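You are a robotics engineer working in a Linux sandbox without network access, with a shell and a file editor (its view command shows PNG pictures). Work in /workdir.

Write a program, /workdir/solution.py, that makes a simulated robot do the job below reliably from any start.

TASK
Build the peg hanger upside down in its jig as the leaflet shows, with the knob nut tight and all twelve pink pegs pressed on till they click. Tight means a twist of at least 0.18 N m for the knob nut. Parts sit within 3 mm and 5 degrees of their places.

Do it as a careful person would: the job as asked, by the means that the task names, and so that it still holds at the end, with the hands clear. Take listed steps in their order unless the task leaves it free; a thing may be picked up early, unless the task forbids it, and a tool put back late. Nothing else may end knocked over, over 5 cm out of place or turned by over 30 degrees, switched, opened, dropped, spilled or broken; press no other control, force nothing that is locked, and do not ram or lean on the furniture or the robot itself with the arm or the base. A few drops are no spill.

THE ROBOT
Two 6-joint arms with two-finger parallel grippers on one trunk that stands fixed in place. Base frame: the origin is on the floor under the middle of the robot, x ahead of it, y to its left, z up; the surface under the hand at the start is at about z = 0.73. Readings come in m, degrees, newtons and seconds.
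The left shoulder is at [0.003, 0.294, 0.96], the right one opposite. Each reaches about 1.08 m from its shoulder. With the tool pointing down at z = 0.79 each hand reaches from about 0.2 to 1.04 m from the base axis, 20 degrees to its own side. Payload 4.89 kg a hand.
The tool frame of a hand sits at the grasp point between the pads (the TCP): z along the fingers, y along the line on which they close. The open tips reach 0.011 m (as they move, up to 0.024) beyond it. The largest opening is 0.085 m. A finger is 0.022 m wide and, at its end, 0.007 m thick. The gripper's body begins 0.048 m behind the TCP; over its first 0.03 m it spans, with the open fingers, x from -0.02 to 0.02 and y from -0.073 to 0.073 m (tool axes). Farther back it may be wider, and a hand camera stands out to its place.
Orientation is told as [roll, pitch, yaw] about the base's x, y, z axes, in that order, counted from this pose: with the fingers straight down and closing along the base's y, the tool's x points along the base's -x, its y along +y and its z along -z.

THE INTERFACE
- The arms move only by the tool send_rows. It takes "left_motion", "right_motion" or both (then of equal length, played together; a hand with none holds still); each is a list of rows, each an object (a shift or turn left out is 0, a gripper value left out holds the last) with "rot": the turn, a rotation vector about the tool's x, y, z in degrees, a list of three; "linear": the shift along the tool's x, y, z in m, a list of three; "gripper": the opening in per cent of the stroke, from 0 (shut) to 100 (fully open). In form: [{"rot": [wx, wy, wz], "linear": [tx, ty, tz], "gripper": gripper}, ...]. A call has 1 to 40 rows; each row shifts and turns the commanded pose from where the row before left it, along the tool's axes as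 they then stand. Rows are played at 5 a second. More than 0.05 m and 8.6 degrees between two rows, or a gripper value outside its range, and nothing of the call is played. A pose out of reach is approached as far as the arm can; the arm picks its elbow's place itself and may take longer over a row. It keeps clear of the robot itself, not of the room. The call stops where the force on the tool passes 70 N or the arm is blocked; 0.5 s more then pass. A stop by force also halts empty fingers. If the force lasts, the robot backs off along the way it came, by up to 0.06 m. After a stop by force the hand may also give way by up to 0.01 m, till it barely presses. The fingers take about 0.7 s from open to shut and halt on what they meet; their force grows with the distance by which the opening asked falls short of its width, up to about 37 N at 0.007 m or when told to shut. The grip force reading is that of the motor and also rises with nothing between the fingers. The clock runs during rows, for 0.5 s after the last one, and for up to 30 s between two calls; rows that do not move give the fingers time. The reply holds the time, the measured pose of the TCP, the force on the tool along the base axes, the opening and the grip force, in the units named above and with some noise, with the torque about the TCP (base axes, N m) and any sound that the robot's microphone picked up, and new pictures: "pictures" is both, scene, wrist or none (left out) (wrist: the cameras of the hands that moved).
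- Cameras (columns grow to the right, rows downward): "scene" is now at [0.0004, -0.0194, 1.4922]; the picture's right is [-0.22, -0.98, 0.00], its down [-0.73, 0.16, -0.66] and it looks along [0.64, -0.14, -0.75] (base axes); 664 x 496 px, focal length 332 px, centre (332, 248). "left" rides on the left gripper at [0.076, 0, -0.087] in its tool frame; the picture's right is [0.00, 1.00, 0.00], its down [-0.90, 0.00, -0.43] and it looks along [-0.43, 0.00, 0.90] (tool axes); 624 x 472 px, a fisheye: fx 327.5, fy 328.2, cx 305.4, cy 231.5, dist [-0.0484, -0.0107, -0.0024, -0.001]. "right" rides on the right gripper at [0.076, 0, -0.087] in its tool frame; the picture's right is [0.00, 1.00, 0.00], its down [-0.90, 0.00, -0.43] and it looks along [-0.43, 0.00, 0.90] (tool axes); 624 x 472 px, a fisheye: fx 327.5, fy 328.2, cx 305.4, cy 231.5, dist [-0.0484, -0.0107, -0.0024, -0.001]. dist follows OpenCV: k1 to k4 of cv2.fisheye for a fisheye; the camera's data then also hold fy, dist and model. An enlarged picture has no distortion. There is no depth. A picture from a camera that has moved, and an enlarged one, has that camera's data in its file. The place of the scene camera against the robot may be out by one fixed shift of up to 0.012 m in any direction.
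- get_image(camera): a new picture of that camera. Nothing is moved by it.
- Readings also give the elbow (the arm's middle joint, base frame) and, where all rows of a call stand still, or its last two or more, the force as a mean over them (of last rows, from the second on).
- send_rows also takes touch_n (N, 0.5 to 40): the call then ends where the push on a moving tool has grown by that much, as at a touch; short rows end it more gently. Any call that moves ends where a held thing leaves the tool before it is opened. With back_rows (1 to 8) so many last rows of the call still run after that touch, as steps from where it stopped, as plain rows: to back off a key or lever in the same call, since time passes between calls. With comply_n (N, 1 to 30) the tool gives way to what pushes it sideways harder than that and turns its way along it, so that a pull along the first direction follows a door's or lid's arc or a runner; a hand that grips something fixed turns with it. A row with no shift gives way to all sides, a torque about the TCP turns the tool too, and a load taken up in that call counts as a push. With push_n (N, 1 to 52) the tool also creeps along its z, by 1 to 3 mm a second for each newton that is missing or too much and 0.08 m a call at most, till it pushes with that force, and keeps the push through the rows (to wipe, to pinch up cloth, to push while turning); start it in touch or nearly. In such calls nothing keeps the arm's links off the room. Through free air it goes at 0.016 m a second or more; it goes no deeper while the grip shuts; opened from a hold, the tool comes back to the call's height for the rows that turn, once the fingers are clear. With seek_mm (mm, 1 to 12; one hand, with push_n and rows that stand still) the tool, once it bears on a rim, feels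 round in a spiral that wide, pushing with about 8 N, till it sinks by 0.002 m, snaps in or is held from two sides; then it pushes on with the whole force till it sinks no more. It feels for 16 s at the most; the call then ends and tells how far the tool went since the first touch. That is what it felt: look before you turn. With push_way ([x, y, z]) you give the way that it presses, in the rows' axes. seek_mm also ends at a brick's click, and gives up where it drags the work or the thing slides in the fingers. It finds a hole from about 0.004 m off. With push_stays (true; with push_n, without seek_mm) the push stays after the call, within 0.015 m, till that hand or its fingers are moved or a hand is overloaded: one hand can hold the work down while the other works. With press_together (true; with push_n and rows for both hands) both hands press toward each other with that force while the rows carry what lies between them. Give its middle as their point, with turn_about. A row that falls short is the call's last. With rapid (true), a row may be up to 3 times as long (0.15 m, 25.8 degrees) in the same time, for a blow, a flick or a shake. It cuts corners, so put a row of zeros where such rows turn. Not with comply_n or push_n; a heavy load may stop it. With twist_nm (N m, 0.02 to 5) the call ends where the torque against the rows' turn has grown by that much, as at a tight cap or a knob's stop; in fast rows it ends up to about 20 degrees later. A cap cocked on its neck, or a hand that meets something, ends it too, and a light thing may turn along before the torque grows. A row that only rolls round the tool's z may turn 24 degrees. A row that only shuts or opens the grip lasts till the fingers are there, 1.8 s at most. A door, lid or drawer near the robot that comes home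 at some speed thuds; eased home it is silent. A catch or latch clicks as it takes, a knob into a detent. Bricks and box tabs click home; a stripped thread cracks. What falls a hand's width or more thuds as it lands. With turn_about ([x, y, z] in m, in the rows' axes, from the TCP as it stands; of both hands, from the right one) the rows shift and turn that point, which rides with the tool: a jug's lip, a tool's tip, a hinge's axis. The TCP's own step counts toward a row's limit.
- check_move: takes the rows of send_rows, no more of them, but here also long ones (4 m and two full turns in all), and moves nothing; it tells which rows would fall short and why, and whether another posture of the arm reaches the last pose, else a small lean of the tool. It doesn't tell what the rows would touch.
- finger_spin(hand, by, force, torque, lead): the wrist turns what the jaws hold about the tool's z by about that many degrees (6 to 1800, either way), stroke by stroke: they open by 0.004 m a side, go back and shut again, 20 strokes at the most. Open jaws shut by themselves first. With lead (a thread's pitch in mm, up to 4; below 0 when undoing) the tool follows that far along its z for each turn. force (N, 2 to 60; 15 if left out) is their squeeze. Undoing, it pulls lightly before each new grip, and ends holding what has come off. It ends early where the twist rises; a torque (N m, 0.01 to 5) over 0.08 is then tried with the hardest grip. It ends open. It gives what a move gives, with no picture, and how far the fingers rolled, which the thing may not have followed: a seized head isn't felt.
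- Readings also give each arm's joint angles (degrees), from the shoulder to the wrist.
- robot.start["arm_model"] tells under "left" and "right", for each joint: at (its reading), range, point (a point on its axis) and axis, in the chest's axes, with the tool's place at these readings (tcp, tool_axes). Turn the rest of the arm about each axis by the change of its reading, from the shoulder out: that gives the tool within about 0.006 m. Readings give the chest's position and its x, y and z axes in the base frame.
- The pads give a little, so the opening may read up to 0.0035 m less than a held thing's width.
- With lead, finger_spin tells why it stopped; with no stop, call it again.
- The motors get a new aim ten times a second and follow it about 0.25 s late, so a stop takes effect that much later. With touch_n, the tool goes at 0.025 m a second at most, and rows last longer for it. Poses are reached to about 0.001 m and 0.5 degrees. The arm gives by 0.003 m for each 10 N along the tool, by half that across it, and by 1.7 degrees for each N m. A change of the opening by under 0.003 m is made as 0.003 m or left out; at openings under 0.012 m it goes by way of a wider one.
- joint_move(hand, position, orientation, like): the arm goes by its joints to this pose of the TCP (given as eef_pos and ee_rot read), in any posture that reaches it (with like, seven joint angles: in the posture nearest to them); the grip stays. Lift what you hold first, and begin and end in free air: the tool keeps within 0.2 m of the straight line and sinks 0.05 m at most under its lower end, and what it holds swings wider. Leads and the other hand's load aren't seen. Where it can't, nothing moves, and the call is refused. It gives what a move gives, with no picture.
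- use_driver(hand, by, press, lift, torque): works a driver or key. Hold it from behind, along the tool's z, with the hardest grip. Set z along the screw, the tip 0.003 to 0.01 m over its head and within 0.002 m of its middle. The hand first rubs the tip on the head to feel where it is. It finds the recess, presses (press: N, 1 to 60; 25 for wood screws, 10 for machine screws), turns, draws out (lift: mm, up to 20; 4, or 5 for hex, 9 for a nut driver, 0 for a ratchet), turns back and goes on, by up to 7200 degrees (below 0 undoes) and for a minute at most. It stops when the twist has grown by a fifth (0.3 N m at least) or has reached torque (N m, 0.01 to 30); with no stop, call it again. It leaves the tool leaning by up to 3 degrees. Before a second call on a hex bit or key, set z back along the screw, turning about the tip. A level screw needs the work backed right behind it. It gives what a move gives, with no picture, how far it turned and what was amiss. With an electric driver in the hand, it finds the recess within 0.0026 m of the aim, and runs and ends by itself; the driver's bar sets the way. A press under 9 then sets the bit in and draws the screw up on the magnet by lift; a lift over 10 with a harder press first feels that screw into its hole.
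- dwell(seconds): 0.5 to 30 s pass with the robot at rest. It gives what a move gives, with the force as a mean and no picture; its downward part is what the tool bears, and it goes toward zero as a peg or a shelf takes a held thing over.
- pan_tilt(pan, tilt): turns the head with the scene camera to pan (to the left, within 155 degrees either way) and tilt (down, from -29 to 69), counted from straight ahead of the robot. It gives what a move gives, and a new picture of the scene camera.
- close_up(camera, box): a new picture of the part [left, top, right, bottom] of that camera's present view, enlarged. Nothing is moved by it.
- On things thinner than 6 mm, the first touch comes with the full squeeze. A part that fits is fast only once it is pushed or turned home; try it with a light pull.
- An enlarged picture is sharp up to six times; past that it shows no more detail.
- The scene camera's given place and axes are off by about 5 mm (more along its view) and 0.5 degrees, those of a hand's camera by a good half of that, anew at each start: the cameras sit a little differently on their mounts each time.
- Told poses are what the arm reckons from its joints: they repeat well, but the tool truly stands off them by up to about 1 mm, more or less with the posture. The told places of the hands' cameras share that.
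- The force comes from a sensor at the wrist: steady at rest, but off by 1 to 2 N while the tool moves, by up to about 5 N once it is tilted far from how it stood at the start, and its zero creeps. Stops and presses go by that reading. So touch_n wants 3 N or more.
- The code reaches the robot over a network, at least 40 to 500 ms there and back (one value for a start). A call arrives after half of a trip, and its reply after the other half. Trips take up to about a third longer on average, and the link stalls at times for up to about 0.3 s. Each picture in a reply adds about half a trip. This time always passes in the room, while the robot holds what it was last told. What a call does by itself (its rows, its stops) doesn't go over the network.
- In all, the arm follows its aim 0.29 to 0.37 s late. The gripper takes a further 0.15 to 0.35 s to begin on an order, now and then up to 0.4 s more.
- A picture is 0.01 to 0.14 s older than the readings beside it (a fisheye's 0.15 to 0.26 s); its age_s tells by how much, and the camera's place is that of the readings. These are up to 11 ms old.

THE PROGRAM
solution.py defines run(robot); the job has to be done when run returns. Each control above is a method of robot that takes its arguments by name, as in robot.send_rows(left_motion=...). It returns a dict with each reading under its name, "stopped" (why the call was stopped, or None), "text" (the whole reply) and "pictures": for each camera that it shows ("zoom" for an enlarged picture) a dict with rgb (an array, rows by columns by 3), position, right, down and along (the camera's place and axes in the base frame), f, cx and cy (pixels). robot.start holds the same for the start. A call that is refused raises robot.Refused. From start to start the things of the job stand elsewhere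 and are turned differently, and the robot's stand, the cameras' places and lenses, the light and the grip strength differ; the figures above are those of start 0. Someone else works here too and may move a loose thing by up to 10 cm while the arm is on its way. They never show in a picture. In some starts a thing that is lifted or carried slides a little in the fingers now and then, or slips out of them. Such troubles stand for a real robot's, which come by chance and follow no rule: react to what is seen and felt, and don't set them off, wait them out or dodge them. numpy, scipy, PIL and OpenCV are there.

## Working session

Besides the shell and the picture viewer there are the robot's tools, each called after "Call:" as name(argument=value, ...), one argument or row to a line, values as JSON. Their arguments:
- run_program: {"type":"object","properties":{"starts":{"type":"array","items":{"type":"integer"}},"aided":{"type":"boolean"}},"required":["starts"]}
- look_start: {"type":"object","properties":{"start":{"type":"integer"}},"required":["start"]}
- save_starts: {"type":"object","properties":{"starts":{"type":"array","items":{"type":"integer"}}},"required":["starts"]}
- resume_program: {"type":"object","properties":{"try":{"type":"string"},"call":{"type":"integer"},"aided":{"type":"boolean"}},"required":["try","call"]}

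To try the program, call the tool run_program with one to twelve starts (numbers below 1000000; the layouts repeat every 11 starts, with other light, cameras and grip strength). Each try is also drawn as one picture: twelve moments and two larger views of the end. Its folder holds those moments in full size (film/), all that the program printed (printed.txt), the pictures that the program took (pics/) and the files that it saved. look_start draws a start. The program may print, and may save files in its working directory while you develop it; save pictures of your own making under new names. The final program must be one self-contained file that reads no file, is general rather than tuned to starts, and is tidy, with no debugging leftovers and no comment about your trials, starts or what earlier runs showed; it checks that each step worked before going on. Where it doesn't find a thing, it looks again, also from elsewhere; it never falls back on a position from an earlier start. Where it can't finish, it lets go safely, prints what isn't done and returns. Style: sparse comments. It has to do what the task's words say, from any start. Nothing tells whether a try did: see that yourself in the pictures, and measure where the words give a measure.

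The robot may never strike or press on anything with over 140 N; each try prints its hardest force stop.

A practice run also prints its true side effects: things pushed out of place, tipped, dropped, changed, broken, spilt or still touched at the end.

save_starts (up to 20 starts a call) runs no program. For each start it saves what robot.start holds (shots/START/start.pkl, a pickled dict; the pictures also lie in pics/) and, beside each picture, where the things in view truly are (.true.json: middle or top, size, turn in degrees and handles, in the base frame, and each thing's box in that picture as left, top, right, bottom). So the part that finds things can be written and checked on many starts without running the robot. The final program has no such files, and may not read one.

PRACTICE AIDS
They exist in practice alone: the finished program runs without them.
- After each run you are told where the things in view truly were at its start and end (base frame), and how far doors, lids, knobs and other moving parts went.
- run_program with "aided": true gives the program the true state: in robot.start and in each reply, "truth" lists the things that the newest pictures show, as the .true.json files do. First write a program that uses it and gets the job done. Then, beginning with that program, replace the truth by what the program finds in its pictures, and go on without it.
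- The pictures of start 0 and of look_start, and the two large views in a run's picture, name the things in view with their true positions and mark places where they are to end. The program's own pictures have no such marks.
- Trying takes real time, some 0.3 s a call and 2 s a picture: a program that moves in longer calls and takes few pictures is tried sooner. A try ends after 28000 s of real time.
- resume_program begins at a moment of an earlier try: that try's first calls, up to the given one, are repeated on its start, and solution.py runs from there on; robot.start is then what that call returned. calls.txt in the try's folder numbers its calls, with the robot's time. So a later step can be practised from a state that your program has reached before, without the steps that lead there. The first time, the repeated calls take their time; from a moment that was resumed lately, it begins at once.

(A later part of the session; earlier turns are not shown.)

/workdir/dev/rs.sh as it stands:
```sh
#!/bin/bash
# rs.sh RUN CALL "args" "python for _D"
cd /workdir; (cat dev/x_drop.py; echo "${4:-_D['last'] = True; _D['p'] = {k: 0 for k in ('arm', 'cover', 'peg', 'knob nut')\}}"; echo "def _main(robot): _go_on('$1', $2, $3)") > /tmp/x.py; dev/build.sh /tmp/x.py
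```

```bash
cd /workdir && wc -l src/*.py && cat src/f_job.py
```

```text
  115 src/a_math.py
  229 src/b_shapes.py
  258 src/c_vision.py
  148 src/d_hand.py
  278 src/e_bench.py
  627 src/f_job.py
 1655 total
# The job

LEANS = (0, 10, -10, 20, -20, 30, -30, 34, -34, 38, -38, 46, -46, 54, -54, 62, -62)
RELEASE = 5 * MM
THINKING_TIME, TRIES_PER_PART = 25, 16
NUT_TWIST, THREAD_PITCH, NUT_TRAVEL = 0.3, 1.25, 7.5 * MM


class Grasp:
    """A way to take a part. The skew is how the closing pads move it."""

    def __init__(self, hand, part, pose, width, cost, skew=np.eye(4)):
        self.hand, self.part, self.pose, self.width, self.cost = hand, part, pose, width, cost
        self.held, self.square = inv(pose) @ skew @ part.pose, np.allclose(skew, np.eye(4))
        self.opening = self.entry = self.exit = self.seat = self.target = None


def lean_of(pose):
    return 180 - tilt(pose)


def apart_from(part, things):
    return [thing for thing in things if not collides(part.skin, [thing], 2 * MM)]


def turned_ways(kind, pose):
    return [pose @ turn(Z, yaw) for yaw in range(0, 360, kind.period if kind.period > 60 else 30)]


class Job(Bench):
    tight, deadline, intent = False, np.inf, None

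    def grasps(self, hand, part, most_lean=90, holds=None, skews=(0,)):
        kind = part.shape
        if kind is COVER and tilt(part.pose) > 170:
            yield from self.rim_grasps(hand, part)
            return
        ledge = apply(part.pose, kind.corners)[:, 2].min() + kind.ledge
        for (point, way, width, cost), side, angle in product(holds or kind.holds, (1, -1), skews):
            skew = pivoted(apply(part.pose, point), Z, angle)
            closing = (skew @ part.pose)[:3, :3] @ way * side
            if abs(closing[2]) > 0.7:
                continue
            level = tool_pose(apply(part.pose, point), bearing(closing) - 90, swing(closing * (1, 1, 0), closing))
            pads = np.vstack([solid.corners for solid in gripper(width).solids[:2]])
            floor = max(ledge, level[2, 3] - 4 * MM) if tilt(part.pose) > 45 else ledge
            for lean in (lean for lean in LEANS if abs(lean) < most_lean):
                pose = level @ turn(Y, lean) @ shift(0, 0, kind.depth - tip_reach(width))
                pose = raised(pose, max(0, floor - apply(pose, pads)[:, 2].min()))
                _, roll, _, able = hand.posture(pose)
                if able and not hand.failed_at(pose):
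                    hole_unseen = kind is ARM and side < 0
                    yield Grasp(hand, part, pose, width, cost + lean_of(pose) + abs(angle) + 8 * hole_unseen
                                + 0.01 * abs(roll) + 40 * (hand is not self.hands_for(part.centre)[0]), skew)

    def pinches(self, hand, part):
        """Grasps anywhere along a lying peg, and at a slant to it."""
        if part.shape is PEG and tilt(part.pose) > 45:
            for grasp in self.grasps(hand, part, 55, PEG_PINCHES, range(-60, 61, 15)):
                if 6 * MM < apply(inv(grasp.held), tip_reach(grasp.width) * Z)[2] < 54 * MM:
                    yield grasp

    def rim_grasps(self, hand, part):
        """Grasps of an upturned cover with one finger slid under its rim."""
        fingers = gripper(17 * MM).skin
        for way, side in product(range(0, 360, 15), (90, -90)):
            edge, hinge = apply(part.pose, part.local(part.pose[:3, 3] + 0.037 * heading(way)) * (1, 1, 0)), heading(way + 90)
            pose = tool_pose(edge - 2 * MM * Z, way + side, 54 * hinge) @ shift(0, 0, 2 * MM - tip_reach(0))
            grasp = Grasp(hand, part, pose, 3.5 * MM, 40 * (hand is not self.hands_for(edge)[0]),
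                          pivoted(edge, hinge, -36))
            grasp.opening, grasp.exit = 17 * MM, [raised(pose, 0.07)]
            grasp.entry = [shift(0.025 * heading(way) + rise * Z) @ pose for rise in (0.03, 0)]
            way_in = hand.route([*grasp.exit, raised(grasp.entry[0], 0.06), *grasp.entry, pose, *grasp.exit], 0.012)
            if not hand.failed_at(pose) and self.clear(hand, [raised(step, 4 * MM) for step in way_in], fingers,
                                                       self.things(part), 3 * MM):
                yield grasp

    def way_out(self, hand, pose, *checks):
        """Two corners of the shortest way to where the hand can rise; a check is points, things and a margin."""
        def free(start, end):
            poses = hand.path(start, end, 0.012)
            return (not any(collides(apply(step, points), *rest) for step in poses for points, *rest in checks)
                    and all(self.reaches(hand, step) for step in poses))

        starts = [shift(rise) @ pose for rise in (0.022 * Z, 0.009 * Z, -0.018 * pose[:3, 2], 0.003 * Z)]
        for start in starts:
            if free(pose, start) and free(start, raised(start, 0.12)):
                return [start, start]
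        outward, righting = bearing(self.from_hub(pose[:3, 3])), unit(swing(Z, -pose[2, :3]))
        lanes = [(start, start, 0.011 * heading(outward + angle), turn(righting, rate)) for start in starts
                 if free(pose, start) for rate in (0, 2.5) for angle in sorted(range(-150, 181, 30), key=abs)]
        for _ in range(15):
            lanes = [(start, shift(way) @ end @ roll, way, roll) for start, end, way, roll in lanes
                     if free(end, shift(way) @ end @ roll)]
            for start, end, way, _ in lanes:
                if all(free(foot, raised(foot, 0.12)) for foot in (shift(-way / 2) @ end, end)):
                    return [start, end]

    def find_access(self, grasp, but=None):
        """Finds an opening for the grasp, a way in, and a way out with the part."""
        hand, part, others = grasp.hand, grasp.part, self.things(but or grasp.part)
        shut, start = gripper(grasp.width).skin, raised(grasp.pose, 3 * MM)
        if grasp.exit or not self.clear(hand, [start], shut, others, 3 * MM):
            return bool(grasp.exit)
        for grasp.opening in grasp.width + MM * np.array((18, 8) if grasp.square else (18, 30, 45, 60)):
            fingers = gripper(grasp.opening).skin
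            if not collides(apply(start, fingers), [part, *others], 3 * MM):
                way = self.way_out(hand, grasp.pose, (fingers, others, 3 * MM), (fingers, [part], MM))
                if way:
                    grasp.entry, load = way[::-1], apply(grasp.held, part.shape.skin)
                    grasp.exit = self.way_out(hand, grasp.pose, (load, apart_from(part, others), 0),
                                              (shut, others, 3 * MM), (load, others, -4 * MM))
                    break
        return bool(grasp.exit)

    def placings(self, hand, held, width, targets, most_lean, but=None):
        """Those of the targets (cost, pose, seat) that the hand can set the held part into, the cheapest first."""
        options, roll, things = [], hand.posture(hand.aim)[1], self.things(but)
        pegs = [seat for seat in self.seats if seat.filled and seat.shape is PEG]
        tools = np.reshape([pose for _, pose, _ in targets], (-1, 4, 4)) @ inv(held)
        for k in np.flatnonzero(angle_between(tools[:, :3, 2], -Z) <= most_lean):
            (cost, pose, _), tool = targets[k], tools[k]
            unseen = hidden(pose[None, :3, 3] + 0.012 * Z, (tool @ hand.mount)[:3, 3] + 0.02 * Z, pegs)[0]
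            options.append((cost + lean_of(tool) + 0.03 * abs(hand.posture(tool)[1] - roll) + 20 * unseen, k))
        fingers = gripper(width + 2 * RELEASE).skin
        for _, k in sorted(options)[:150]:
            way = [raised(tools[k], height * MM) for height in (3, 20, 40, 70)]
            if not hand.failed_at(tools[k]) and self.clear(hand, way, fingers, things, 3 * MM):
                yield targets[k][1:]

    def seat_targets(self, seats, part):
        """Far seats come first, so that later parts are not carried across filled ones."""
        strays = [other for other in self.loose if other is not part]
        return [(-60 * norm(seat.centre - part.centre), pose, seat) for seat in seats
                if not collides(seat.skin, strays, 2 * MM) for pose in turned_ways(seat.shape, seat.target)]

    def crowded(self, points, margin, but=None):
        return collides(points, [thing for thing in self.things(but) if thing.shape is not TOP], margin)

    def spot_targets(self, kind, rest, place, but=None):
        """Ways to put the part down on a free stretch of the bench, where it is easier to take."""
        spots = [spot for spot in self.spots if norm(self.from_hub(spot)) > JIG_RADIUS + 0.085]
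        poses = [laid(kind, way, spot, yaw)
                 for spot, way, yaw in product(spots, turned_ways(kind, rest), range(0, 360, 30))]
        drops = (6, 13) if kind.topples and tilt(rest) else (0,)
        return [(100 * norm(pose[:3, 3] - place) + 10 * drop, raised(pose, drop * MM), None) for pose in poses
                if not self.crowded(apply(pose, kind.skin), 22 * MM, but) for drop in drops]

    def moves(self, parts, seats, aims, but=None, source=None):
        """Grasps, each with a target; an aim is a way to rest (None for a seat) and the most that the tool leans."""
        kind = seats[0].shape
        grasps = [grasp for part in parts for hand in self.hands for grasp in (source or self.grasps)(hand, part)]
        grasps.sort(key=lambda grasp: grasp.cost + 30 * norm(self.from_hub(grasp.part.centre)))
        accessible = lru_cache(None)(self.find_access)

        @lru_cache(None)
        def targets(part, aim):
            rest = aims[aim][0]
            if rest is None:
                return self.seat_targets(seats, part)
            return self.spot_targets(kind, rest, part.centre, but or part)

        for aim, (rest, most_lean) in enumerate(aims):
            ups = np.array([way[2, :3] for way in turned_ways(kind, np.eye(4) if rest is None else rest)])
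            for grasp in grasps:
                lean = max(lean_of(grasp.pose), angle_between(ups, -grasp.held[2, :3]).min())
                if lean <= most_lean and process_time() < self.deadline and accessible(grasp, but):
                    ends = self.placings(grasp.hand, grasp.held, grasp.width, targets(grasp.part, aim), most_lean,
                                         but or grasp.part)
                    for grasp.target, grasp.seat in islice(ends, 30):
                        yield grasp

    def hemmed_in(self, part, most_lean, but=None):
        return not any(self.find_access(grasp, but)
                       for hand in self.hands for grasp in self.grasps(hand, part, most_lean))

    def touches(self, part):
        """Poses that set shut finger tips on top of the part, the most upright and the squarest first."""
        pads, tops = np.vstack([solid.corners for solid in gripper(0).solids[:2]]), []
        for share in (0, 0.35, -0.35) + (0.7, -0.7) * (part.shape is not PEG):
            point = part.centre + share * part.shape.radius * part.length
            under = part.skin[norm((part.skin - point)[:, :2]) < 0.011, 2]
            tops.append(np.array([*point[:2], under.max() - 6 * MM * (part.shape is ARM and np.ptp(under) > 0.0165)]))
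        for lean, askew, top, hand in product((0, 15, 27, 33, 39, 46, 54, 62), (0, 20, -20, 40, -40), tops,
                                              self.hands_for(part.centre)):
            for way, yaw in product(range(0, 360, 15), (askew, askew + 180)[:1 + bool(lean)]):
                pose = tool_pose(0 * Z, way + yaw, lean * heading(way + 90))
                corners = apply(pose, pads)
                lowest = corners[corners[:, 2] < corners[:, 2].min() + MM].mean(0)
                yield Grasp(hand, part, shift(top - lowest) @ pose, 0, lean)

    def drags(self, part, most_lean):
        """Ways to draw a hemmed-in part to where it can be gripped."""
        if not self.hemmed_in(part, most_lean):
            return
        others, fingers = self.things(part), gripper(0).skin
        apart = apart_from(part, others)

        def frees(pull):
            swept = np.vstack([part.skin + share * pull[:3, 3] + 2 * MM * Z for share in np.arange(0, 1.1, 0.04)])
            short = Thing(part.shape, shift(0.8 * pull[:3, 3]) @ part.pose)
            return (swept[:, 0].min() >= min(self.front, part.skin[:, 0].min()) and not collides(swept, apart, 2 * MM)
                    and not collides(swept, others, -1.5 * MM) and not self.hemmed_in(short, most_lean, part))

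        ways = map(heading, bearing(self.frame[:, 0]) + np.arange(0, 360, 15))
        pulls = [pull for way in ways
                 for pull in islice(filter(frees, (shift(distance * way) for distance in np.arange(0.05, 0.27, 0.03))), 1)]
        pulls.sort(key=lambda pull: norm(pull[:3, 3]))
        for grasp in self.touches(part) if pulls else ():
            hand, over = grasp.hand, raised(grasp.pose, 5 * MM)
            if self.clear(hand, [over, grasp.pose], fingers, others, 2 * MM) and not hand.failed_at(grasp.pose):
                for pull in pulls:
                    way = hand.path(pull @ over, over, 0.012)
                    way += [raised(pose, -5 * MM) for pose in way] + [raised(pull @ over, z) for z in (0, 0.02, 0.05, 0.1)]
                    if self.clear(hand, way, fingers, others, 2 * MM):
                        grasp.opening, grasp.entry, grasp.target = 0, [pull @ over, over], pull @ part.pose
                        yield grasp

    def plan(self, parts, seats, gentle_only=False):
        """A move that takes a part to a seat, or else sets it upright, or else lets the next move do so."""
        kind = seats[0].shape
        seating = [(None, 32)]
        righting, steep = ([(rest, lean) for rest in kind.rests[:1] + kind.topples] for lean in (51, 64))

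        def shifts(*leans, source=None):
            aims = [(rest, lean) for lean in leans for rest in kind.rests if 89 < tilt(rest) < 91]
            for grasp in self.moves(parts, seats, aims, source=source):
                if any(self.moves([Thing(kind, grasp.target)], seats, righting, grasp.part)):
                    yield grasp

        in_the_open = [part for part in parts if not self.crowded(part.skin, 15 * MM, part)]
        gentle = [self.moves(parts, seats, seating), self.moves(in_the_open, seats, righting), shifts(21, 39)]
        bold = [self.moves(parts, seats, righting), shifts(39, 55, source=self.pinches),
                *(self.drags(part, lean) for lean in (16, 39) for part in parts),
                shifts(51), self.moves(parts, seats, steep + [(None, 56)]), shifts(64)]
        for options in gentle if gentle_only else gentle + bold:
            self.deadline = process_time() + THINKING_TIME
            self.intent, self.deadline = next(options, None), np.inf
            if self.intent:
                return self.intent
        self.last_place = parts[0].centre
        raise Setback(f'no way was found to take the {kind.name}')

    def study(self, part):
        """Looks closely, from several sides, at a part that may lie in any way."""
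        kind, covered = part.shape, hidden(part.skin, part.centre + Z, self.jig[:1]).any()
< truncated lines 255-315 >
...ep=0.01, touch_n=6)
        if norm((hand.pose - grasp.pose)[:3, 3]) < 4 * MM:
            hand.grip(0)
        if not -3.5 * MM < hand.width - grasp.width < (3.5 if grasp.square else 9) * MM:
            self.back_out(grasp, 'was not gripped')
        # The pads centre the part and square it up.
        held = inv(hand.pose) @ grasp.pose @ grasp.held
        held = turn(swing(held[:3, :3] @ grasp.held[1, :3], Y)) @ held
        held[1, 3] = grasp.held[1, 3]
        hand.load, hand.load_width = Thing(kind, held), min(hand.width, grasp.width - 2.5 * MM)

    def inspect_load(self, hand, view):
        """Measures how the part sits in the fingers now; it may have slid or swung between the pads."""
        kind, screens = hand.load.shape, self.screens()
        pads = hand.pose @ shift(0, 0, tip_reach(hand.width) - kind.depth)
        held, axes = inv(pads) @ hand.pose @ hand.load.pose, turn(Z, bearing(hand.pose[:, 1]) - 90)

        def search(drops, swings, slack, reach):
            guesses = [raised(pads @ turn(Y, angle) @ held, -drop * MM) for drop, angle in product(drops, swings)]
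            return best_fit(kind, guesses, [view], slack, reach, screens, edge_support,
                            axes=axes, pivot=inv(held)[:3, 3])

        score, pose = search((0, 1.3, 2.6, 4, 5.5), (0, -2.5, 2.5), (0.7, 0.4, 2, 0.3, 2, 0.5), 0)
        if score < CERTAIN:
            wider = search(range(-3, 16, 3), range(-18, 19, 6), (2, 0.5, 3, 0.5, 4, 10 if kind is NUT else 1), 3 * MM)
            if wider[0] > max(score, SURE) + 0.1:
                score, pose = wider
        if score < 0.7 * SURE:
            raise Setback(f'the {kind.name} was not recognised in the fingers')
        hand.load.pose = inv(hand.pose) @ pose

    def line_up(self, hand, seat, turned):
        """Holds the part just over its seat, and returns the tool's pose with the part seated."""
        kind = seat.shape
        self.travel(hand, raised(seat.target @ turned @ inv(hand.load.pose), kind.entry + 0.016))
        self.last_place = seat.centre
        near = seat.base.skin[norm(seat.base.skin - seat.centre) < 0.06]
        view = hand.zoom(np.vstack([apply(hand.pose, hand.load.skin), near]))
        self.inspect_load(hand, view)
        target = seat.target
        if kind is PEG:
            screens = self.screens(seat.base) + [Thing(kind, hand.pose @ hand.load.pose)]
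            target = fit(ARM, seat.base.pose, [view], (0.6, 0.6, 0.1, 0.01, 0.01, 0.2), 0, screens) @ seat.offset
        goal = target @ turned @ inv(hand.load.pose)
        if not self.clear(hand, [raised(goal, 3 * MM)], gripper(hand.width).skin, self.things(), 0):
            raise Setback(f'the {kind.name} has slid too far in the fingers')
        return goal

    def insert(self, hand, seat, target):
        kind, turned = seat.shape, inv(seat.target) @ target
        for attempt in range(4):
            goal, hand.sounds = self.line_up(hand, seat, turned), ''

            def gap():
                return hand.pose[2, 3] - goal[2, 3]

            hand.move(raised(goal, kind.entry + 0.008), step=0.004)
            hand.move(raised(goal, -4 * MM), step=0.002, touch_n=5)
            if kind is PEG:
                if gap() < kind.entry + 7 * MM and self.snap_on(hand, 32 + 6 * attempt):
                    return
            else:
                if gap() > 3 * MM:
                    hand.press(8, seek_mm=3)
                if gap() < max(3 * MM, 0.45 * kind.entry) and norm((hand.pose - goal)[:2, 3]) < 4 * MM:
                    return
            hand.move(raised(hand.aim, kind.entry + 0.01), step=0.005)
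        raise Setback(f'the {kind.name} did not go on')

    def snap_on(self, hand, force):
        hand.press(force)
        if not hand.heard_snap():
            hand.press(48, seek_mm=3)
        return hand.heard_snap()

    def release(self, hand):
        top, finger_below = apply(hand.pose, hand.load.skin)[:, 2].max(), abs(hand.aim[2, 1]) > 0.3
        hand.grip(hand.width + (0.8 if finger_below else 2) * RELEASE)
        hand.settle()
        if finger_below:
            hand.move(shift(-0.035 * unit(hand.aim[:3, 2] * (1, 1, 0.25))) @ hand.aim, step=0.003)
        hand.move(raised(hand.aim, max(top + 0.02 - hand.body.skin[:, 2].min(), 0.05)), step=0.02, rest=2)

    def examine(self, hand, seat):
        """The pose of the part at a seat, looked at from elsewhere too if need be; None if it is not there."""
        kind, screens, points = seat.shape, self.screens(seat), apply(seat.target, seat.shape.skin)
        if kind is PEG:
            guesses = [seat.target @ turn(Y, angle) for angle in range(-14, 15, 2)] + [raised(seat.target, kind.entry)]
            slack = (0.8, 0.8, 0.5, 4, 3, 3)
        else:
            guesses, slack = [seat.target @ turn(Z, yaw) for yaw in {0, 30 * (kind is NUT)}], (2, 2, 2, 2, 2, 10)
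        views = [hand.zoom(points)]
        for angle in (70, -70, None):
            score, pose = best_fit(kind, guesses, views, slack, 3 * MM, screens, axes=seat.target, pivot=0 * Z)
            if angle is None or (score > SURE + 0.1 and seat.accepts(pose)):
                return pose if score > 0.8 * SURE else None
            eye = seat.centre + 0.1 * heading(bearing(self.from_hub(seat.centre)) + angle) + 0.19 * Z
            if self.aim_camera(hand, eye, seat.centre):
                views.append(hand.zoom(points))

    def straighten(self, hand, seat):
        """Rights a peg that sits askew and presses it home."""
        target = seat.target
        grasps = sorted(self.grasps(hand, seat), key=lambda grasp: grasp.cost)
        grasp = next(filter(self.find_access, grasps), None)
        if grasp:
            self.travel(hand, raised(grasp.entry[0], 0.04), grasp.opening)
            self.seize(grasp)
            hand.move(target @ inv(seat.pose) @ hand.pose, step=0.002, touch_n=15)
            hand.press(35)
            self.release(hand)

    def verify(self, hand, seat):
        for _ in range(4):
            pose = self.examine(hand, seat)
            if pose is not None and seat.accepts(pose):
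                return seat.note(pose)
            if pose is None or seat.shape is not PEG:
                seat.filled = False
                raise Setback(f'the {seat.shape.name} does not sit in its place')
            seat.pose = pose
            self.straighten(hand, seat)
        raise Stuck('a peg stays askew')

    def set_down(self, hand, target):
        kind = hand.load.shape
        self.travel(hand, raised(target @ inv(hand.load.pose), 0.018))
        self.last_place = target[:3, 3]
        with suppress(Setback):
            self.inspect_load(hand, hand.zoom(apply(hand.pose, hand.load.skin)))
        goal = target @ inv(hand.load.pose)
        drop = apply(target, kind.corners)[:, 2].min() - self.frame[2, 3]
        hand.move(raised(goal, 0.01), raised(goal, -0.015 - drop), step=0.003, touch_n=4)
        self.loose.append(Thing(kind, raised(target, -drop)))
        self.release(hand)

    def put_aside(self, hand):
        """Sets down whatever the hand holds, on a free stretch of the bench."""
        kind = hand.load.shape
        for rest in kind.rests:
            targets = self.spot_targets(kind, rest, hand.pose[:3, 3])
            for target, _ in self.placings(hand, hand.load.pose, hand.width, targets, 64):
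                return self.set_down(hand, target)
        raise Stuck(f'there is no room to put the {kind.name} down')

    def drag(self, grasp):
        hand, part, (end, over) = grasp.hand, grasp.part, grasp.entry
        hand.move(raised(end, 0.03), opening=0)
        hand.move(end, over, raised(grasp.pose, -5 * MM), step=0.005, touch_n=4)
        off = (hand.pose - grasp.pose)[:3, 3]
        if norm(off[:2]) < 4 * MM and -3 * MM < off[2] < 8 * MM:
            pull = grasp.target @ inv(part.pose)
            hand.press(8, [hand.aim] * 3 + hand.path(hand.aim, pull @ hand.aim, 0.004), touch_n=14)
            part.pose = grasp.target
        hand.move(raised(hand.aim, max(over[2, 3] - hand.aim[2, 3], 3 * MM)), end, raised(end, 0.04), step=0.008)
        self.confirm(part, self.study(part))

    def fit_part(self, seats):
        grasp = self.approach(seats)
        if not grasp.width:
            return self.drag(grasp)
        hand, seat = grasp.hand, grasp.seat
        self.loose.remove(grasp.part)
        self.seize(grasp)
        if not hand.move(*grasp.exit, step=0.005, touch_n=18):
            hand.move(grasp.exit[0], grasp.pose, step=0.005, touch_n=18)
            self.back_out(grasp, 'is caught')
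        if seat is None:
            return self.set_down(hand, grasp.target)
        self.insert(hand, seat, grasp.target)
        seat.filled = True
        self.release(hand)
        self.verify(hand, seat)

    def audit(self, seats):
        hand = self.busy or self.right
        self.aim_camera(hand, self.hub.centre + (-0.03, 0, 0.33), self.hub.centre)
        for seat in seats:
            self.last_place = seat.centre
            self.verify(hand, seat)

    def let_go(self, hand):
        if hand.load:
            self.put_aside(hand)
        elif hand.read('gripper_force') > 10:
            hand.grip(hand.width + 2 * RELEASE)

    def recover(self, seats):
        """Frees the hand and finds the lost part, which may have fallen right into its seat."""
        hand = self.busy or self.right
        self.let_go(hand)
        here = hand.pose[:3, 3]
        for seat in seats:
            if not seat.filled and norm((seat.centre - here)[:2]) < 0.02:
                seat.filled = True
                with suppress(Setback):
                    return self.verify(hand, seat)
                seat.filled = False
        for place in (here, self.last_place):
            self.survey(np.array([*place[:2], self.frame[2, 3]]))
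            if self.missing(seats[0].shape) <= 0:
                return

    def note_failure(self):
        """A move that has failed twice is not planned again."""
        grasp, self.intent = self.intent, None
        if grasp:
            grasp.hand.failures += [grasp.pose] + [grasp.target @ inv(grasp.held)] * (not grasp.seat)

    def fill(self, seats, earlier=()):
        """Fills the seats, then looks them over once more, together with some earlier ones."""
        troubled, tries = False, Counter()
        while max(tries.values(), default=0) < TRIES_PER_PART:
            tries[sum(seat.filled for seat in self.seats)] += 1
            try:
                if troubled:
                    self.recover(seats)
                troubled = False
                empty = [seat for seat in [*earlier, *seats] if not seat.filled]
                if not empty:
                    return self.audit([*earlier, *seats])
                self.fit_part(empty)
                self.intent = None
            except Setback as setback:
                print(f'Trying again: {setback}.')
                self.note_failure()
                troubled = not troubled or bool(self.busy and self.busy.load)
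        raise Stuck(f'too many tries with the {seats[0].shape.name} failed')

    def tighten(self, seat):
        hand, turned = self.busy or self.right, 0
        self.let_go(hand)
        home = tool_pose(apply(seat.target, (3.5 * MM + tip_reach(0.033)) * Z))
        for _ in range(6):
            if norm((hand.aim - home)[:3, 3]) > 0.02:
                self.travel(hand, raised(home, 0.04), 0.05)
            hand.move(raised(home, max(NUT_TRAVEL - turned / 360 * THREAD_PITCH * MM, MM)), step=0.01, opening=0.05)
            turned += hand.spin(by=1440, lead=THREAD_PITCH, torque=0.8 * NUT_TWIST)
            if hand.reply['stopped'] and self.nip_up(hand, home):
                pose = self.examine(hand, seat)
                if pose is not None and seat.accepts(pose):
                    self.tight = True
                    return seat.note(pose)
        raise Setback('the knob nut did not come tight')

    def nip_up(self, hand, home):
        """Turns the nut on by small steps; true once it bears the full twist at rest."""
        grip = raised(home, max(hand.aim[2, 3] - home[2, 3], 0))
        hand.move(grip, opening=0.05, rest=2)
        slack, twist = hand.read('torque')[2], 0.0
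        hand.grip(0)
        for angle in range(4, 100, 4):
            hand.move(grip @ turn(Z, angle), rest=3)
            twist = hand.read('torque')[2] - slack
            if twist > NUT_TWIST:
                break
        hand.grip(0.05)
        hand.settle()
        hand.move(raised(hand.aim, 0.05), rest=2)
        return twist > 0.75 * NUT_TWIST

    def prepare(self):
        self.find_jig()
        persist(self.park, self.left)
        hub = persist(self.calibrate, self.right)
        self.lay_out(hub)
        self.end = min(bench_end(View(self.right.lens), self.frame), self.end + 0.02)
        self.lay_out(hub)
        arms = [Seat(ARM, self.hub, turn(Z, angle) @ shift(0.085, 0, 0)) for angle in range(0, 360, 60)]
        self.seats = [*arms, Seat(COVER, self.hub, shift(0, 0, 0.012)),
                      Seat(NUT, self.hub, shift(0, 0, 0.029 + NUT_TRAVEL)),
                      *(Seat(PEG, arm, shift(x, 0, 0.012)) for x in (0.003, 0.053) for arm in arms)]
        persist(self.survey, apply(self.frame, (0.02, -0.27, 0)))
        self.left.offset = (hub - persist(self.calibrate, self.left))[:3, 3]
        self.left.aim = shift(self.left.offset) @ self.left.aim
        self.last_place = apply(self.frame, (0.02, 0.27, 0))
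        persist(self.survey, self.last_place)
        self.take_stock()

    def build(self):
        self.prepare()
        arms, (cover, nut), inner, outer = self.seats[:6], self.seats[6:8], self.seats[8:14], self.seats[14:]
        self.fill(arms)
        self.fill([cover])
        self.fill([nut])
        nut.offset = raised(nut.offset, -NUT_TRAVEL)
        persist(self.tighten, nut)
        self.fill(inner)
        self.fill(outer, inner)

    def left_to_do(self):
        empty = Counter(seat.shape.name for seat in self.seats if not (seat.filled and seat.accepts(seat.pose)))
        steps = [f'fit {count} x {name}' for name, count in empty.items()] + ['tighten the knob nut'] * (not self.tight)
        return (', '.join(steps) or 'check the pegs') if self.seats else 'everything'

    def stand_clear(self):
        if self.busy:
            self.let_go(self.busy)
            self.park(self.busy)


def persist(step, *arguments):
    for _ in range(2):
        try:
            return step(*arguments)
        except Setback as setback:
            print(f'Trying again: {setback}.')
    return step(*arguments)


def run(robot):
    job = Job(robot)
    try:
        job.build()
        print('The hanger is built.')
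    except (Stuck, Setback) as trouble:
        print(f'Not finished: {trouble}. Left to do: {job.left_to_do()}.')
    try:
        persist(job.stand_clear)
    except (Stuck, Setback) as trouble:
        print(f'The hands are not clear: {trouble}.')
```

```bash
cd /workdir && cat src/d_hand.py && cat dev/r0.sh dev/build.sh
```

```text
# Moving

CAMERA_MOUNT = shift(0.076, 0, -0.087) @ turn(Y, -25.5) @ turn(Z, 90)
UPPER_ARM, FOREARM, WRIST_OFFSET, WRIST_LINK, TOOL_LENGTH = 0.425, 0.392, 0.134, 0.1, 0.242
LIMB_ROOM = 0.072


class Hand:
    def __init__(self, robot, name):
        self.robot, self.name, self.reply = robot, name, robot.start
        self.side = 1 if name == 'left' else -1
        self.base = np.add(robot.start['chest position'], robot.start['arm_model'][name]['point'][0])
        self.lens = robot.start['pictures'][name]
        self.mount, self.offset = CAMERA_MOUNT, np.zeros(3)
        self.load, self.load_width, self.sounds, self.failures = None, 0.0, '', []
        self.settle()

    def settle(self):
        self.aim, self.landings = self.pose, 1

    def read(self, key):
        return np.array(self.reply[f'{self.name}_{key}'])

    @property
    def width(self):
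        return float(self.read('width'))

    @property
    def pose(self):
        T = shift(self.read('eef_pos') + self.offset)
        T[:3, :3] = Rotation.from_euler('xyz', self.read('ee_rot'), degrees=True).as_matrix()
        return T @ DOWN

    @property
    def body(self):
        return Thing(gripper(self.width), self.pose)

    def posture(self, T):
        """The arm's pan, the wrist's roll, the places of the wrist's joints, and whether the arm can do that."""
        z = T[:3, 2]
        wrist = T[:3, 3] - TOOL_LENGTH * z - self.base
        pan = np.arctan2(wrist[1], wrist[0]) + self.side * np.arcsin(min(1, WRIST_OFFSET / norm(wrist[:2])))
        across = np.array([-np.sin(pan), np.cos(pan), 0])
        link = unit(cross(z, across))
        middle = wrist - WRIST_LINK * link
        end = middle + self.side * WRIST_OFFSET * across
        roll = np.degrees(np.arctan2(link @ T[:3, 1], -link @ T[:3, 0]))
        able = 0.17 < norm(end) < 0.8 and end[0] > 0.1 and abs(roll) < 170 and abs(z @ across) < 0.88
        return np.degrees(pan), roll, self.base + [wrist, middle, end], able

    def limbs(self, T):
        """Points along the middle of the hand and of the arm's links; None where the arm cannot do that."""
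        pan, _, joints, able = self.posture(T)
        if able:
            reach, across = joints[-1] - self.base, heading(pan + 90)
            lift = np.arccos((UPPER_ARM ** 2 - FOREARM ** 2 + reach @ reach) / (2 * UPPER_ARM * norm(reach)))
            elbow = self.base + UPPER_ARM * apply(turn(-across, np.degrees(lift)), unit(reach))
            chain = np.vstack([apply(T, [self.mount[:3, 3], -0.08 * Z]), joints, elbow,
                               [elbow, self.base] - self.side * WRIST_OFFSET * across])
            return np.vstack(np.linspace(chain[:-1], chain[1:], 7, axis=1))

    def failed_at(self, T):
        return sum(alike(T, failure, 0.03, 25) for failure in self.failures) > 1

    def path(self, start, target, step=0.04):
        (lean0, yaw0), (lean1, yaw1) = lean_and_yaw(start), lean_and_yaw(target)
        (pan0, roll0, *_), (pan1, roll1, *_) = self.posture(start), self.posture(target)
        within_range = (pan1 - pan0) - (roll1 - roll0)
        yaw = within_range + wrap(yaw1 - yaw0 - within_range)
        way = target[:3, 3] - start[:3, 3]
        count = max(1, int(np.ceil(max(norm(way) / step, (abs(yaw) + norm(lean1 - lean0)) / 8.3))))
        return [tool_pose(start[:3, 3] + s * way, yaw0 + s * yaw, lean0 + s * (lean1 - lean0))
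                for s in np.arange(1, count + 1) / count]

    def route(self, corners, step):
        return [pose for start, target in zip(corners, corners[1:]) for pose in self.path(start, target, step)]

    def call(self, control, **arguments):
        try:
            self.reply = control(**arguments)
        except self.robot.Refused as refusal:
            raise Setback(f'a move was refused: {refusal}') from refusal
        self.sounds += str(self.reply.get('heard', ''))

    def send(self, rows, **options):
        self.call(self.robot.send_rows, **{self.name + '_motion': rows}, **options)
        halted = bool(self.reply['stopped']) or 'out of reach' in self.reply['text']
        if halted or 'push_n' in options:
            self.settle()
        if self.load and ('left the tool' in self.reply['text'] or self.width < 0.5 * self.load_width):
            kind, self.load = self.load.shape, None
            raise Setback(f'the {kind.name} slipped out of the fingers')
        return not halted

    def follow(self, poses, opening=None, **options):
        """True at the last pose, False at a touch or press that was asked for."""
        while poses:
            batch, poses = poses[:40], poses[40:]
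            steps = [inv(a) @ b for a, b in zip([self.aim] + batch, batch)]
            rows = [{'linear': step[:3, 3].tolist(), 'rot': rotvec(step).tolist()} for step in steps]
            if opening is not None:
                rows[0]['gripper'] = 100 * opening / 0.085
            self.aim = batch[-1]
            if not self.send(rows, **options):
                if not options:
                    raise Setback(f'the {self.name} hand did not get through')
                return False
        if not options and norm(self.read('contact_force')) < 4:
            # After a stop the commanded pose is known only roughly; the landings scatter about it.
            error = inv(self.aim) @ self.pose
            self.aim = self.aim @ shift(error[:3, 3] / self.landings) @ turn(rotvec(error) / self.landings)
            self.landings = min(self.landings + 1, 6)
        return True

    def move(self, *targets, step=0.04, rest=0, **options):
        return self.follow(self.route([self.aim, *targets, *targets[-1:] * rest], step), **options)

    def press(self, force, poses=None, **options):
        self.follow(poses or [self.aim] * 12, push_n=force, push_way=(-Z @ self.aim[:3, :3]).tolist(), **options)

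    def heard_snap(self):
        return 'snap' in self.sounds or 'click' in self.sounds

    def spin(self, **options):
        self.call(self.robot.finger_spin, hand=self.name, **options)
        self.settle()
        return abs(float(self.reply['fingers rolled']))

    def grip(self, opening):
        self.load = None
        self.send([{'gripper': 100 * min(opening / 0.085, 1)}])

    def look(self):
        picture = self.robot.get_image(camera=self.name)['pictures'][self.name]
        return View(picture, self.pose @ self.mount, [self.body])

    def zoom(self, points, margin=8 * MM):
        return close_up(self.robot, self.name, View(self.lens, self.pose @ self.mount, [self.body]), points, margin)


def close_up(robot, camera, wide, points, margin):
    pixels = wide.project(points[:, None] + margin * np.vstack([np.eye(3), -np.eye(3)])).reshape(-1, 2)
    low = np.clip(pixels.min(0), 0, wide.size - 21)
    high = np.clip(pixels.max(0), low + 20, wide.size - 1)
    picture = robot.close_up(camera=camera, box=[int(v) for v in (*low, *high)])['pictures']['zoom']
    return View(picture, wide.pose, wide.blockers)


#!/bin/bash
# r0.sh RUNDIR CALL "args" [limit] : resume build without injection
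/workdir/dev/rs.sh $1 $2 "$3" "_limit(${4:-20}); _D.update(last=True, p={'arm':0,'cover':0,'knob nut':0,'peg':0}); $5"
#!/bin/bash
cd /workdir; cat src/[a-y]_*.py dev/z_dev.py $1 > solution.py; python3 -c "import ast;ast.parse(open('/workdir/solution.py').read())"
```

```bash
cd /workdir && sed -n 250,320p src/f_job.py; cat dev/rs.sh; cat dev/x_drop.py
```

```text
        place = np.array([*part.centre[:2], part.skin[:, 2].min()])
        guesses = [part.pose, *ways_to_lie(kind, place, bearing(part.length))]
        score, part.pose = self.likeliest(kind, guesses, views, 10 * MM, part)
        return score

    def glance(self, hand, part):
        """Checks from where the hand is that the part is still there, and sharpens its pose."""
        kind, view, screens = part.shape, hand.zoom(part.skin), self.screens(part)
        if view.shows(part.skin, screens).mean() < 0.3:
            return SURE
        standing = tilt(part.pose) < 1
        guesses = [part.pose @ turn(Z, yaw) for yaw in {0, standing * kind.period / 2}]
        score, pose = best_fit(kind, guesses, [view], FLAT, 7 * MM, screens)
        if standing or not alike(pose, part.pose, 1.5 * MM, 3):
            part.pose = pose
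        return score

    def confirm(self, part, score):
        self.last_place = part.centre
        if score < SURE:
            self.loose.remove(part)
            raise Setback(f'the {part.shape.name} is not where it was')

    def choose(self, seats):
        """Parts that have fallen over or onto the jig come first, if they can be taken yet."""
        parts = self.stock(seats[0].shape) or self.search(seats[0].shape)
        for part in parts:
            on_jig = part.centre[2] > self.hub.centre[2]
            if on_jig or tilt(part.pose) > 3:
                self.confirm(part, self.study(part))
                with suppress(Setback):
                    return self.plan([part], seats, gentle_only=not on_jig)
        return self.plan(parts, seats)

    def approach(self, seats):
        """Brings a hand over the next part, and returns the grasp once a fresh picture bears it out."""
        grasp = self.choose(seats)
        for _ in range(3):
            self.travel(grasp.hand, raised(grasp.entry[0], 0.04), grasp.opening)
            pose = grasp.part.pose
            self.confirm(grasp.part, self.glance(grasp.hand, grasp.part))
            if grasp.part.pose is pose:
                return grasp
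            former, grasp = grasp, self.plan([grasp.part], seats)
            if grasp.hand is former.hand and alike(former.entry[0], grasp.entry[0], 0.01, 20):
                return grasp
        self.travel(grasp.hand, raised(grasp.entry[0], 0.04), grasp.opening)
        return grasp

    def back_out(self, grasp, trouble):
        grasp.hand.grip(grasp.opening)
        grasp.hand.move(*grasp.entry[::-1], step=0.01)
        raise Setback(f'the {grasp.part.shape.name} {trouble}')

    def seize(self, grasp):
        hand, kind = grasp.hand, grasp.part.shape
        hand.move(raised(grasp.entry[0], 0.03), opening=grasp.opening)
        hand.move(*grasp.entry, grasp.pose, step=0.01, touch_n=6)
        if norm((hand.pose - grasp.pose)[:3, 3]) < 4 * MM:
            hand.grip(0)
        if not -3.5 * MM < hand.width - grasp.width < (3.5 if grasp.square else 9) * MM:
            self.back_out(grasp, 'was not gripped')
        # The pads centre the part and square it up.
        held = inv(hand.pose) @ grasp.pose @ grasp.held
        held = turn(swing(held[:3, :3] @ grasp.held[1, :3], Y)) @ held
        held[1, 3] = grasp.held[1, 3]
        hand.load, hand.load_width = Thing(kind, held), min(hand.width, grasp.width - 2.5 * MM)

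    def inspect_load(self, hand, view):
        """Measures how the part sits in the fingers now; it may have slid or swung between the pads."""
        kind, screens = hand.load.shape, self.screens()
#!/bin/bash
# rs.sh RUN CALL "args" "python for _D"
cd /workdir; (cat dev/x_drop.py; echo "${4:-_D['last'] = True; _D['p'] = {k: 0 for k in ('arm', 'cover', 'peg', 'knob nut')\}}"; echo "def _main(robot): _go_on('$1', $2, $3)") > /tmp/x.py; dev/build.sh /tmp/x.py
_follow = Hand.follow
_seize = Job.seize
_D = dict(rng=None, rows=None, p=dict(arm=0.3, cover=0.5, peg=0.3), last=False, most=16)
def _seize2(self, grasp):
    _seize(self, grasp)
    if _D['rng'] is None: _D['rng'] = np.random.default_rng(int(abs(self.left.lens['f']) * 1000) + _D.get('seed', 0))
    doomed = grasp.seat is not None and not _D['last'] and _D['rng'].random() < _D['p'].get(grasp.part.shape.name, 0.6)
    _D['rows'] = int(_D['rng'].integers(_D.get('least', 1), _D['most'])) if doomed else None
    if grasp.seat is not None: _D['last'] = doomed
def _follow2(self, poses, opening=None, **options):
    if options: _D['rows'] = None
    if self.load and _D['rows'] is not None:
        if _D['rows'] >= len(poses): _D['rows'] -= len(poses)
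        else:
            k, _D['rows'] = _D['rows'], None
            batch = poses[:k + 2]
            steps = [inv(a) @ b for a, b in zip([self.aim] + batch, batch)]
            rows = [{'linear': step[:3, 3].tolist(), 'rot': rotvec(step).tolist()} for step in steps]
            rows[k]['gripper'] = 100 * (self.width + 0.012) / 0.085
            kind, self.load, self.aim = self.load.shape, None, batch[-1]
            self.send(rows); self.grip(0)
            raise Setback(f'INJECTED drop of {kind.name} at {np.round(self.pose[:3, 3] * 1000)}')
    return _follow(self, poses, opening, **options)
Job.seize, Hand.follow = _seize2, _follow2
_choose = Job.choose; _NW = [0]
def _choose2(self, seats):
    try: g = _choose(self, seats)
    except Setback as e:
        _NW[0] += 'no way' in str(e)
        if _NW[0] > 1: raise Stuck('dev: ' + str(e))
        raise
    _NW[0] = 0
    return g
Job.choose = _choose2
```

```bash
cd /workdir && dev/r0.sh 025_start6 862 "False, 4" 13 && tail -30 solution.py
```

```text
    doomed = grasp.seat is not None and not _D['last'] and _D['rng'].random() < _D['p'].get(grasp.part.shape.name, 0.6)
    _D['rows'] = int(_D['rng'].integers(_D.get('least', 1), _D['most'])) if doomed else None
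    if grasp.seat is not None: _D['last'] = doomed
def _follow2(self, poses, opening=None, **options):
    if options: _D['rows'] = None
    if self.load and _D['rows'] is not None:
        if _D['rows'] >= len(poses): _D['rows'] -= len(poses)
        else:
            k, _D['rows'] = _D['rows'], None
            batch = poses[:k + 2]
            steps = [inv(a) @ b for a, b in zip([self.aim] + batch, batch)]
            rows = [{'linear': step[:3, 3].tolist(), 'rot': rotvec(step).tolist()} for step in steps]
            rows[k]['gripper'] = 100 * (self.width + 0.012) / 0.085
            kind, self.load, self.aim = self.load.shape, None, batch[-1]
            self.send(rows); self.grip(0)
            raise Setback(f'INJECTED drop of {kind.name} at {np.round(self.pose[:3, 3] * 1000)}')
    return _follow(self, poses, opening, **options)
Job.seize, Hand.follow = _seize2, _follow2
_choose = Job.choose; _NW = [0]
def _choose2(self, seats):
    try: g = _choose(self, seats)
    except Setback as e:
        _NW[0] += 'no way' in str(e)
        if _NW[0] > 1: raise Stuck('dev: ' + str(e))
        raise
    _NW[0] = 0
    return g
Job.choose = _choose2
_limit(13); _D.update(last=True, p={'arm':0,'cover':0,'knob nut':0,'peg':0}); 
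def _main(robot): _go_on('025_start6', 862, False, 4)
```

Call:
resume_program(
  try="025_start6",
  call=862,
)

```text
start 6: the program ran to its end; ended at 2875 s after 170 calls; force stops 0; side effects: none; picture: runs/030_start6/film.png
truly, at the start (base frame, m): hanger arm middle [0.385, -0.01, 0.739], turned -4.0 degrees; hanger arm middle [0.379, 0.076, 0.739], turned 15.0 degrees; hanger arm middle [0.426, 0.226, 0.739], turned 10.0 degrees; hanger arm middle [0.686, 0.026, 0.739], turned -7.0 degrees; hanger arm middle [0.551, 0.096, 0.739], turned -10.0 degrees; hanger arm middle [0.685, 0.15, 0.739], turned -7.0 degrees; hub cover middle [0.37, -0.344, 0.738], turned -88.0 degrees; knob nut middle [0.377, -0.457, 0.738], turned -114.0 degrees; hanger peg middle [0.5, -0.343, 0.771], turned -90.0 degrees; hanger peg middle [0.5, -0.389, 0.771], turned -90.0 degrees; hanger peg middle [0.5, -0.435, 0.771], turned -90.0 degrees; hanger peg middle [0.5, -0.481, 0.771], turned -90.0 degrees; hanger peg middle [0.57, -0.343, 0.771], turned -90.0 degrees; hanger peg middle [0.57, -0.389, 0.771], turned -90.0 degrees; hanger peg middle [0.57, -0.435, 0.771], turned -90.0 degrees; hanger peg middle [0.57, -0.481, 0.771], turned -90.0 degrees
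truly, at the end (base frame, m): hanger arm middle [0.447, -0.097, 0.819], turned 150.0 degrees; hanger arm middle [0.594, -0.098, 0.819], turned 30.0 degrees; hanger arm middle [0.521, -0.055, 0.819], turned 90.0 degrees; hanger arm middle [0.52, -0.225, 0.819], turned -90.0 degrees; hanger arm middle [0.594, -0.183, 0.819], turned -30.0 degrees; hanger arm middle [0.447, -0.182, 0.819], turned -150.0 degrees; hub cover middle [0.521, -0.14, 0.83], turned -51.0 degrees; knob nut middle [0.52, -0.14, 0.847], turned -88.0 degrees; hanger peg middle [0.521, -0.052, 0.853], turned -90.0 degrees; hanger peg middle [0.546, -0.288, 0.738], turned -120.0 degrees; hanger peg middle [0.597, -0.184, 0.853], turned -29.0 degrees; hanger peg middle [0.52, -0.278, 0.853], turned -90.0 degrees; hanger peg middle [0.597, -0.096, 0.853], turned -150.0 degrees; hanger peg middle [0.444, -0.184, 0.853], turned -150.0 degrees; hanger peg middle [0.559, -0.293, 0.738], turned -122.0 degrees; hanger peg middle [0.64, -0.071, 0.853], turned -150.0 degrees
[905 2539s] Trying again: the peg slipped out of the fingers.
[1012 2792s] Trying again: no way was found to take the peg.
[1031 2848s] NOT FINISHED dev: no way was found to take the peg
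[1032 2874s] end, cpu 69
```

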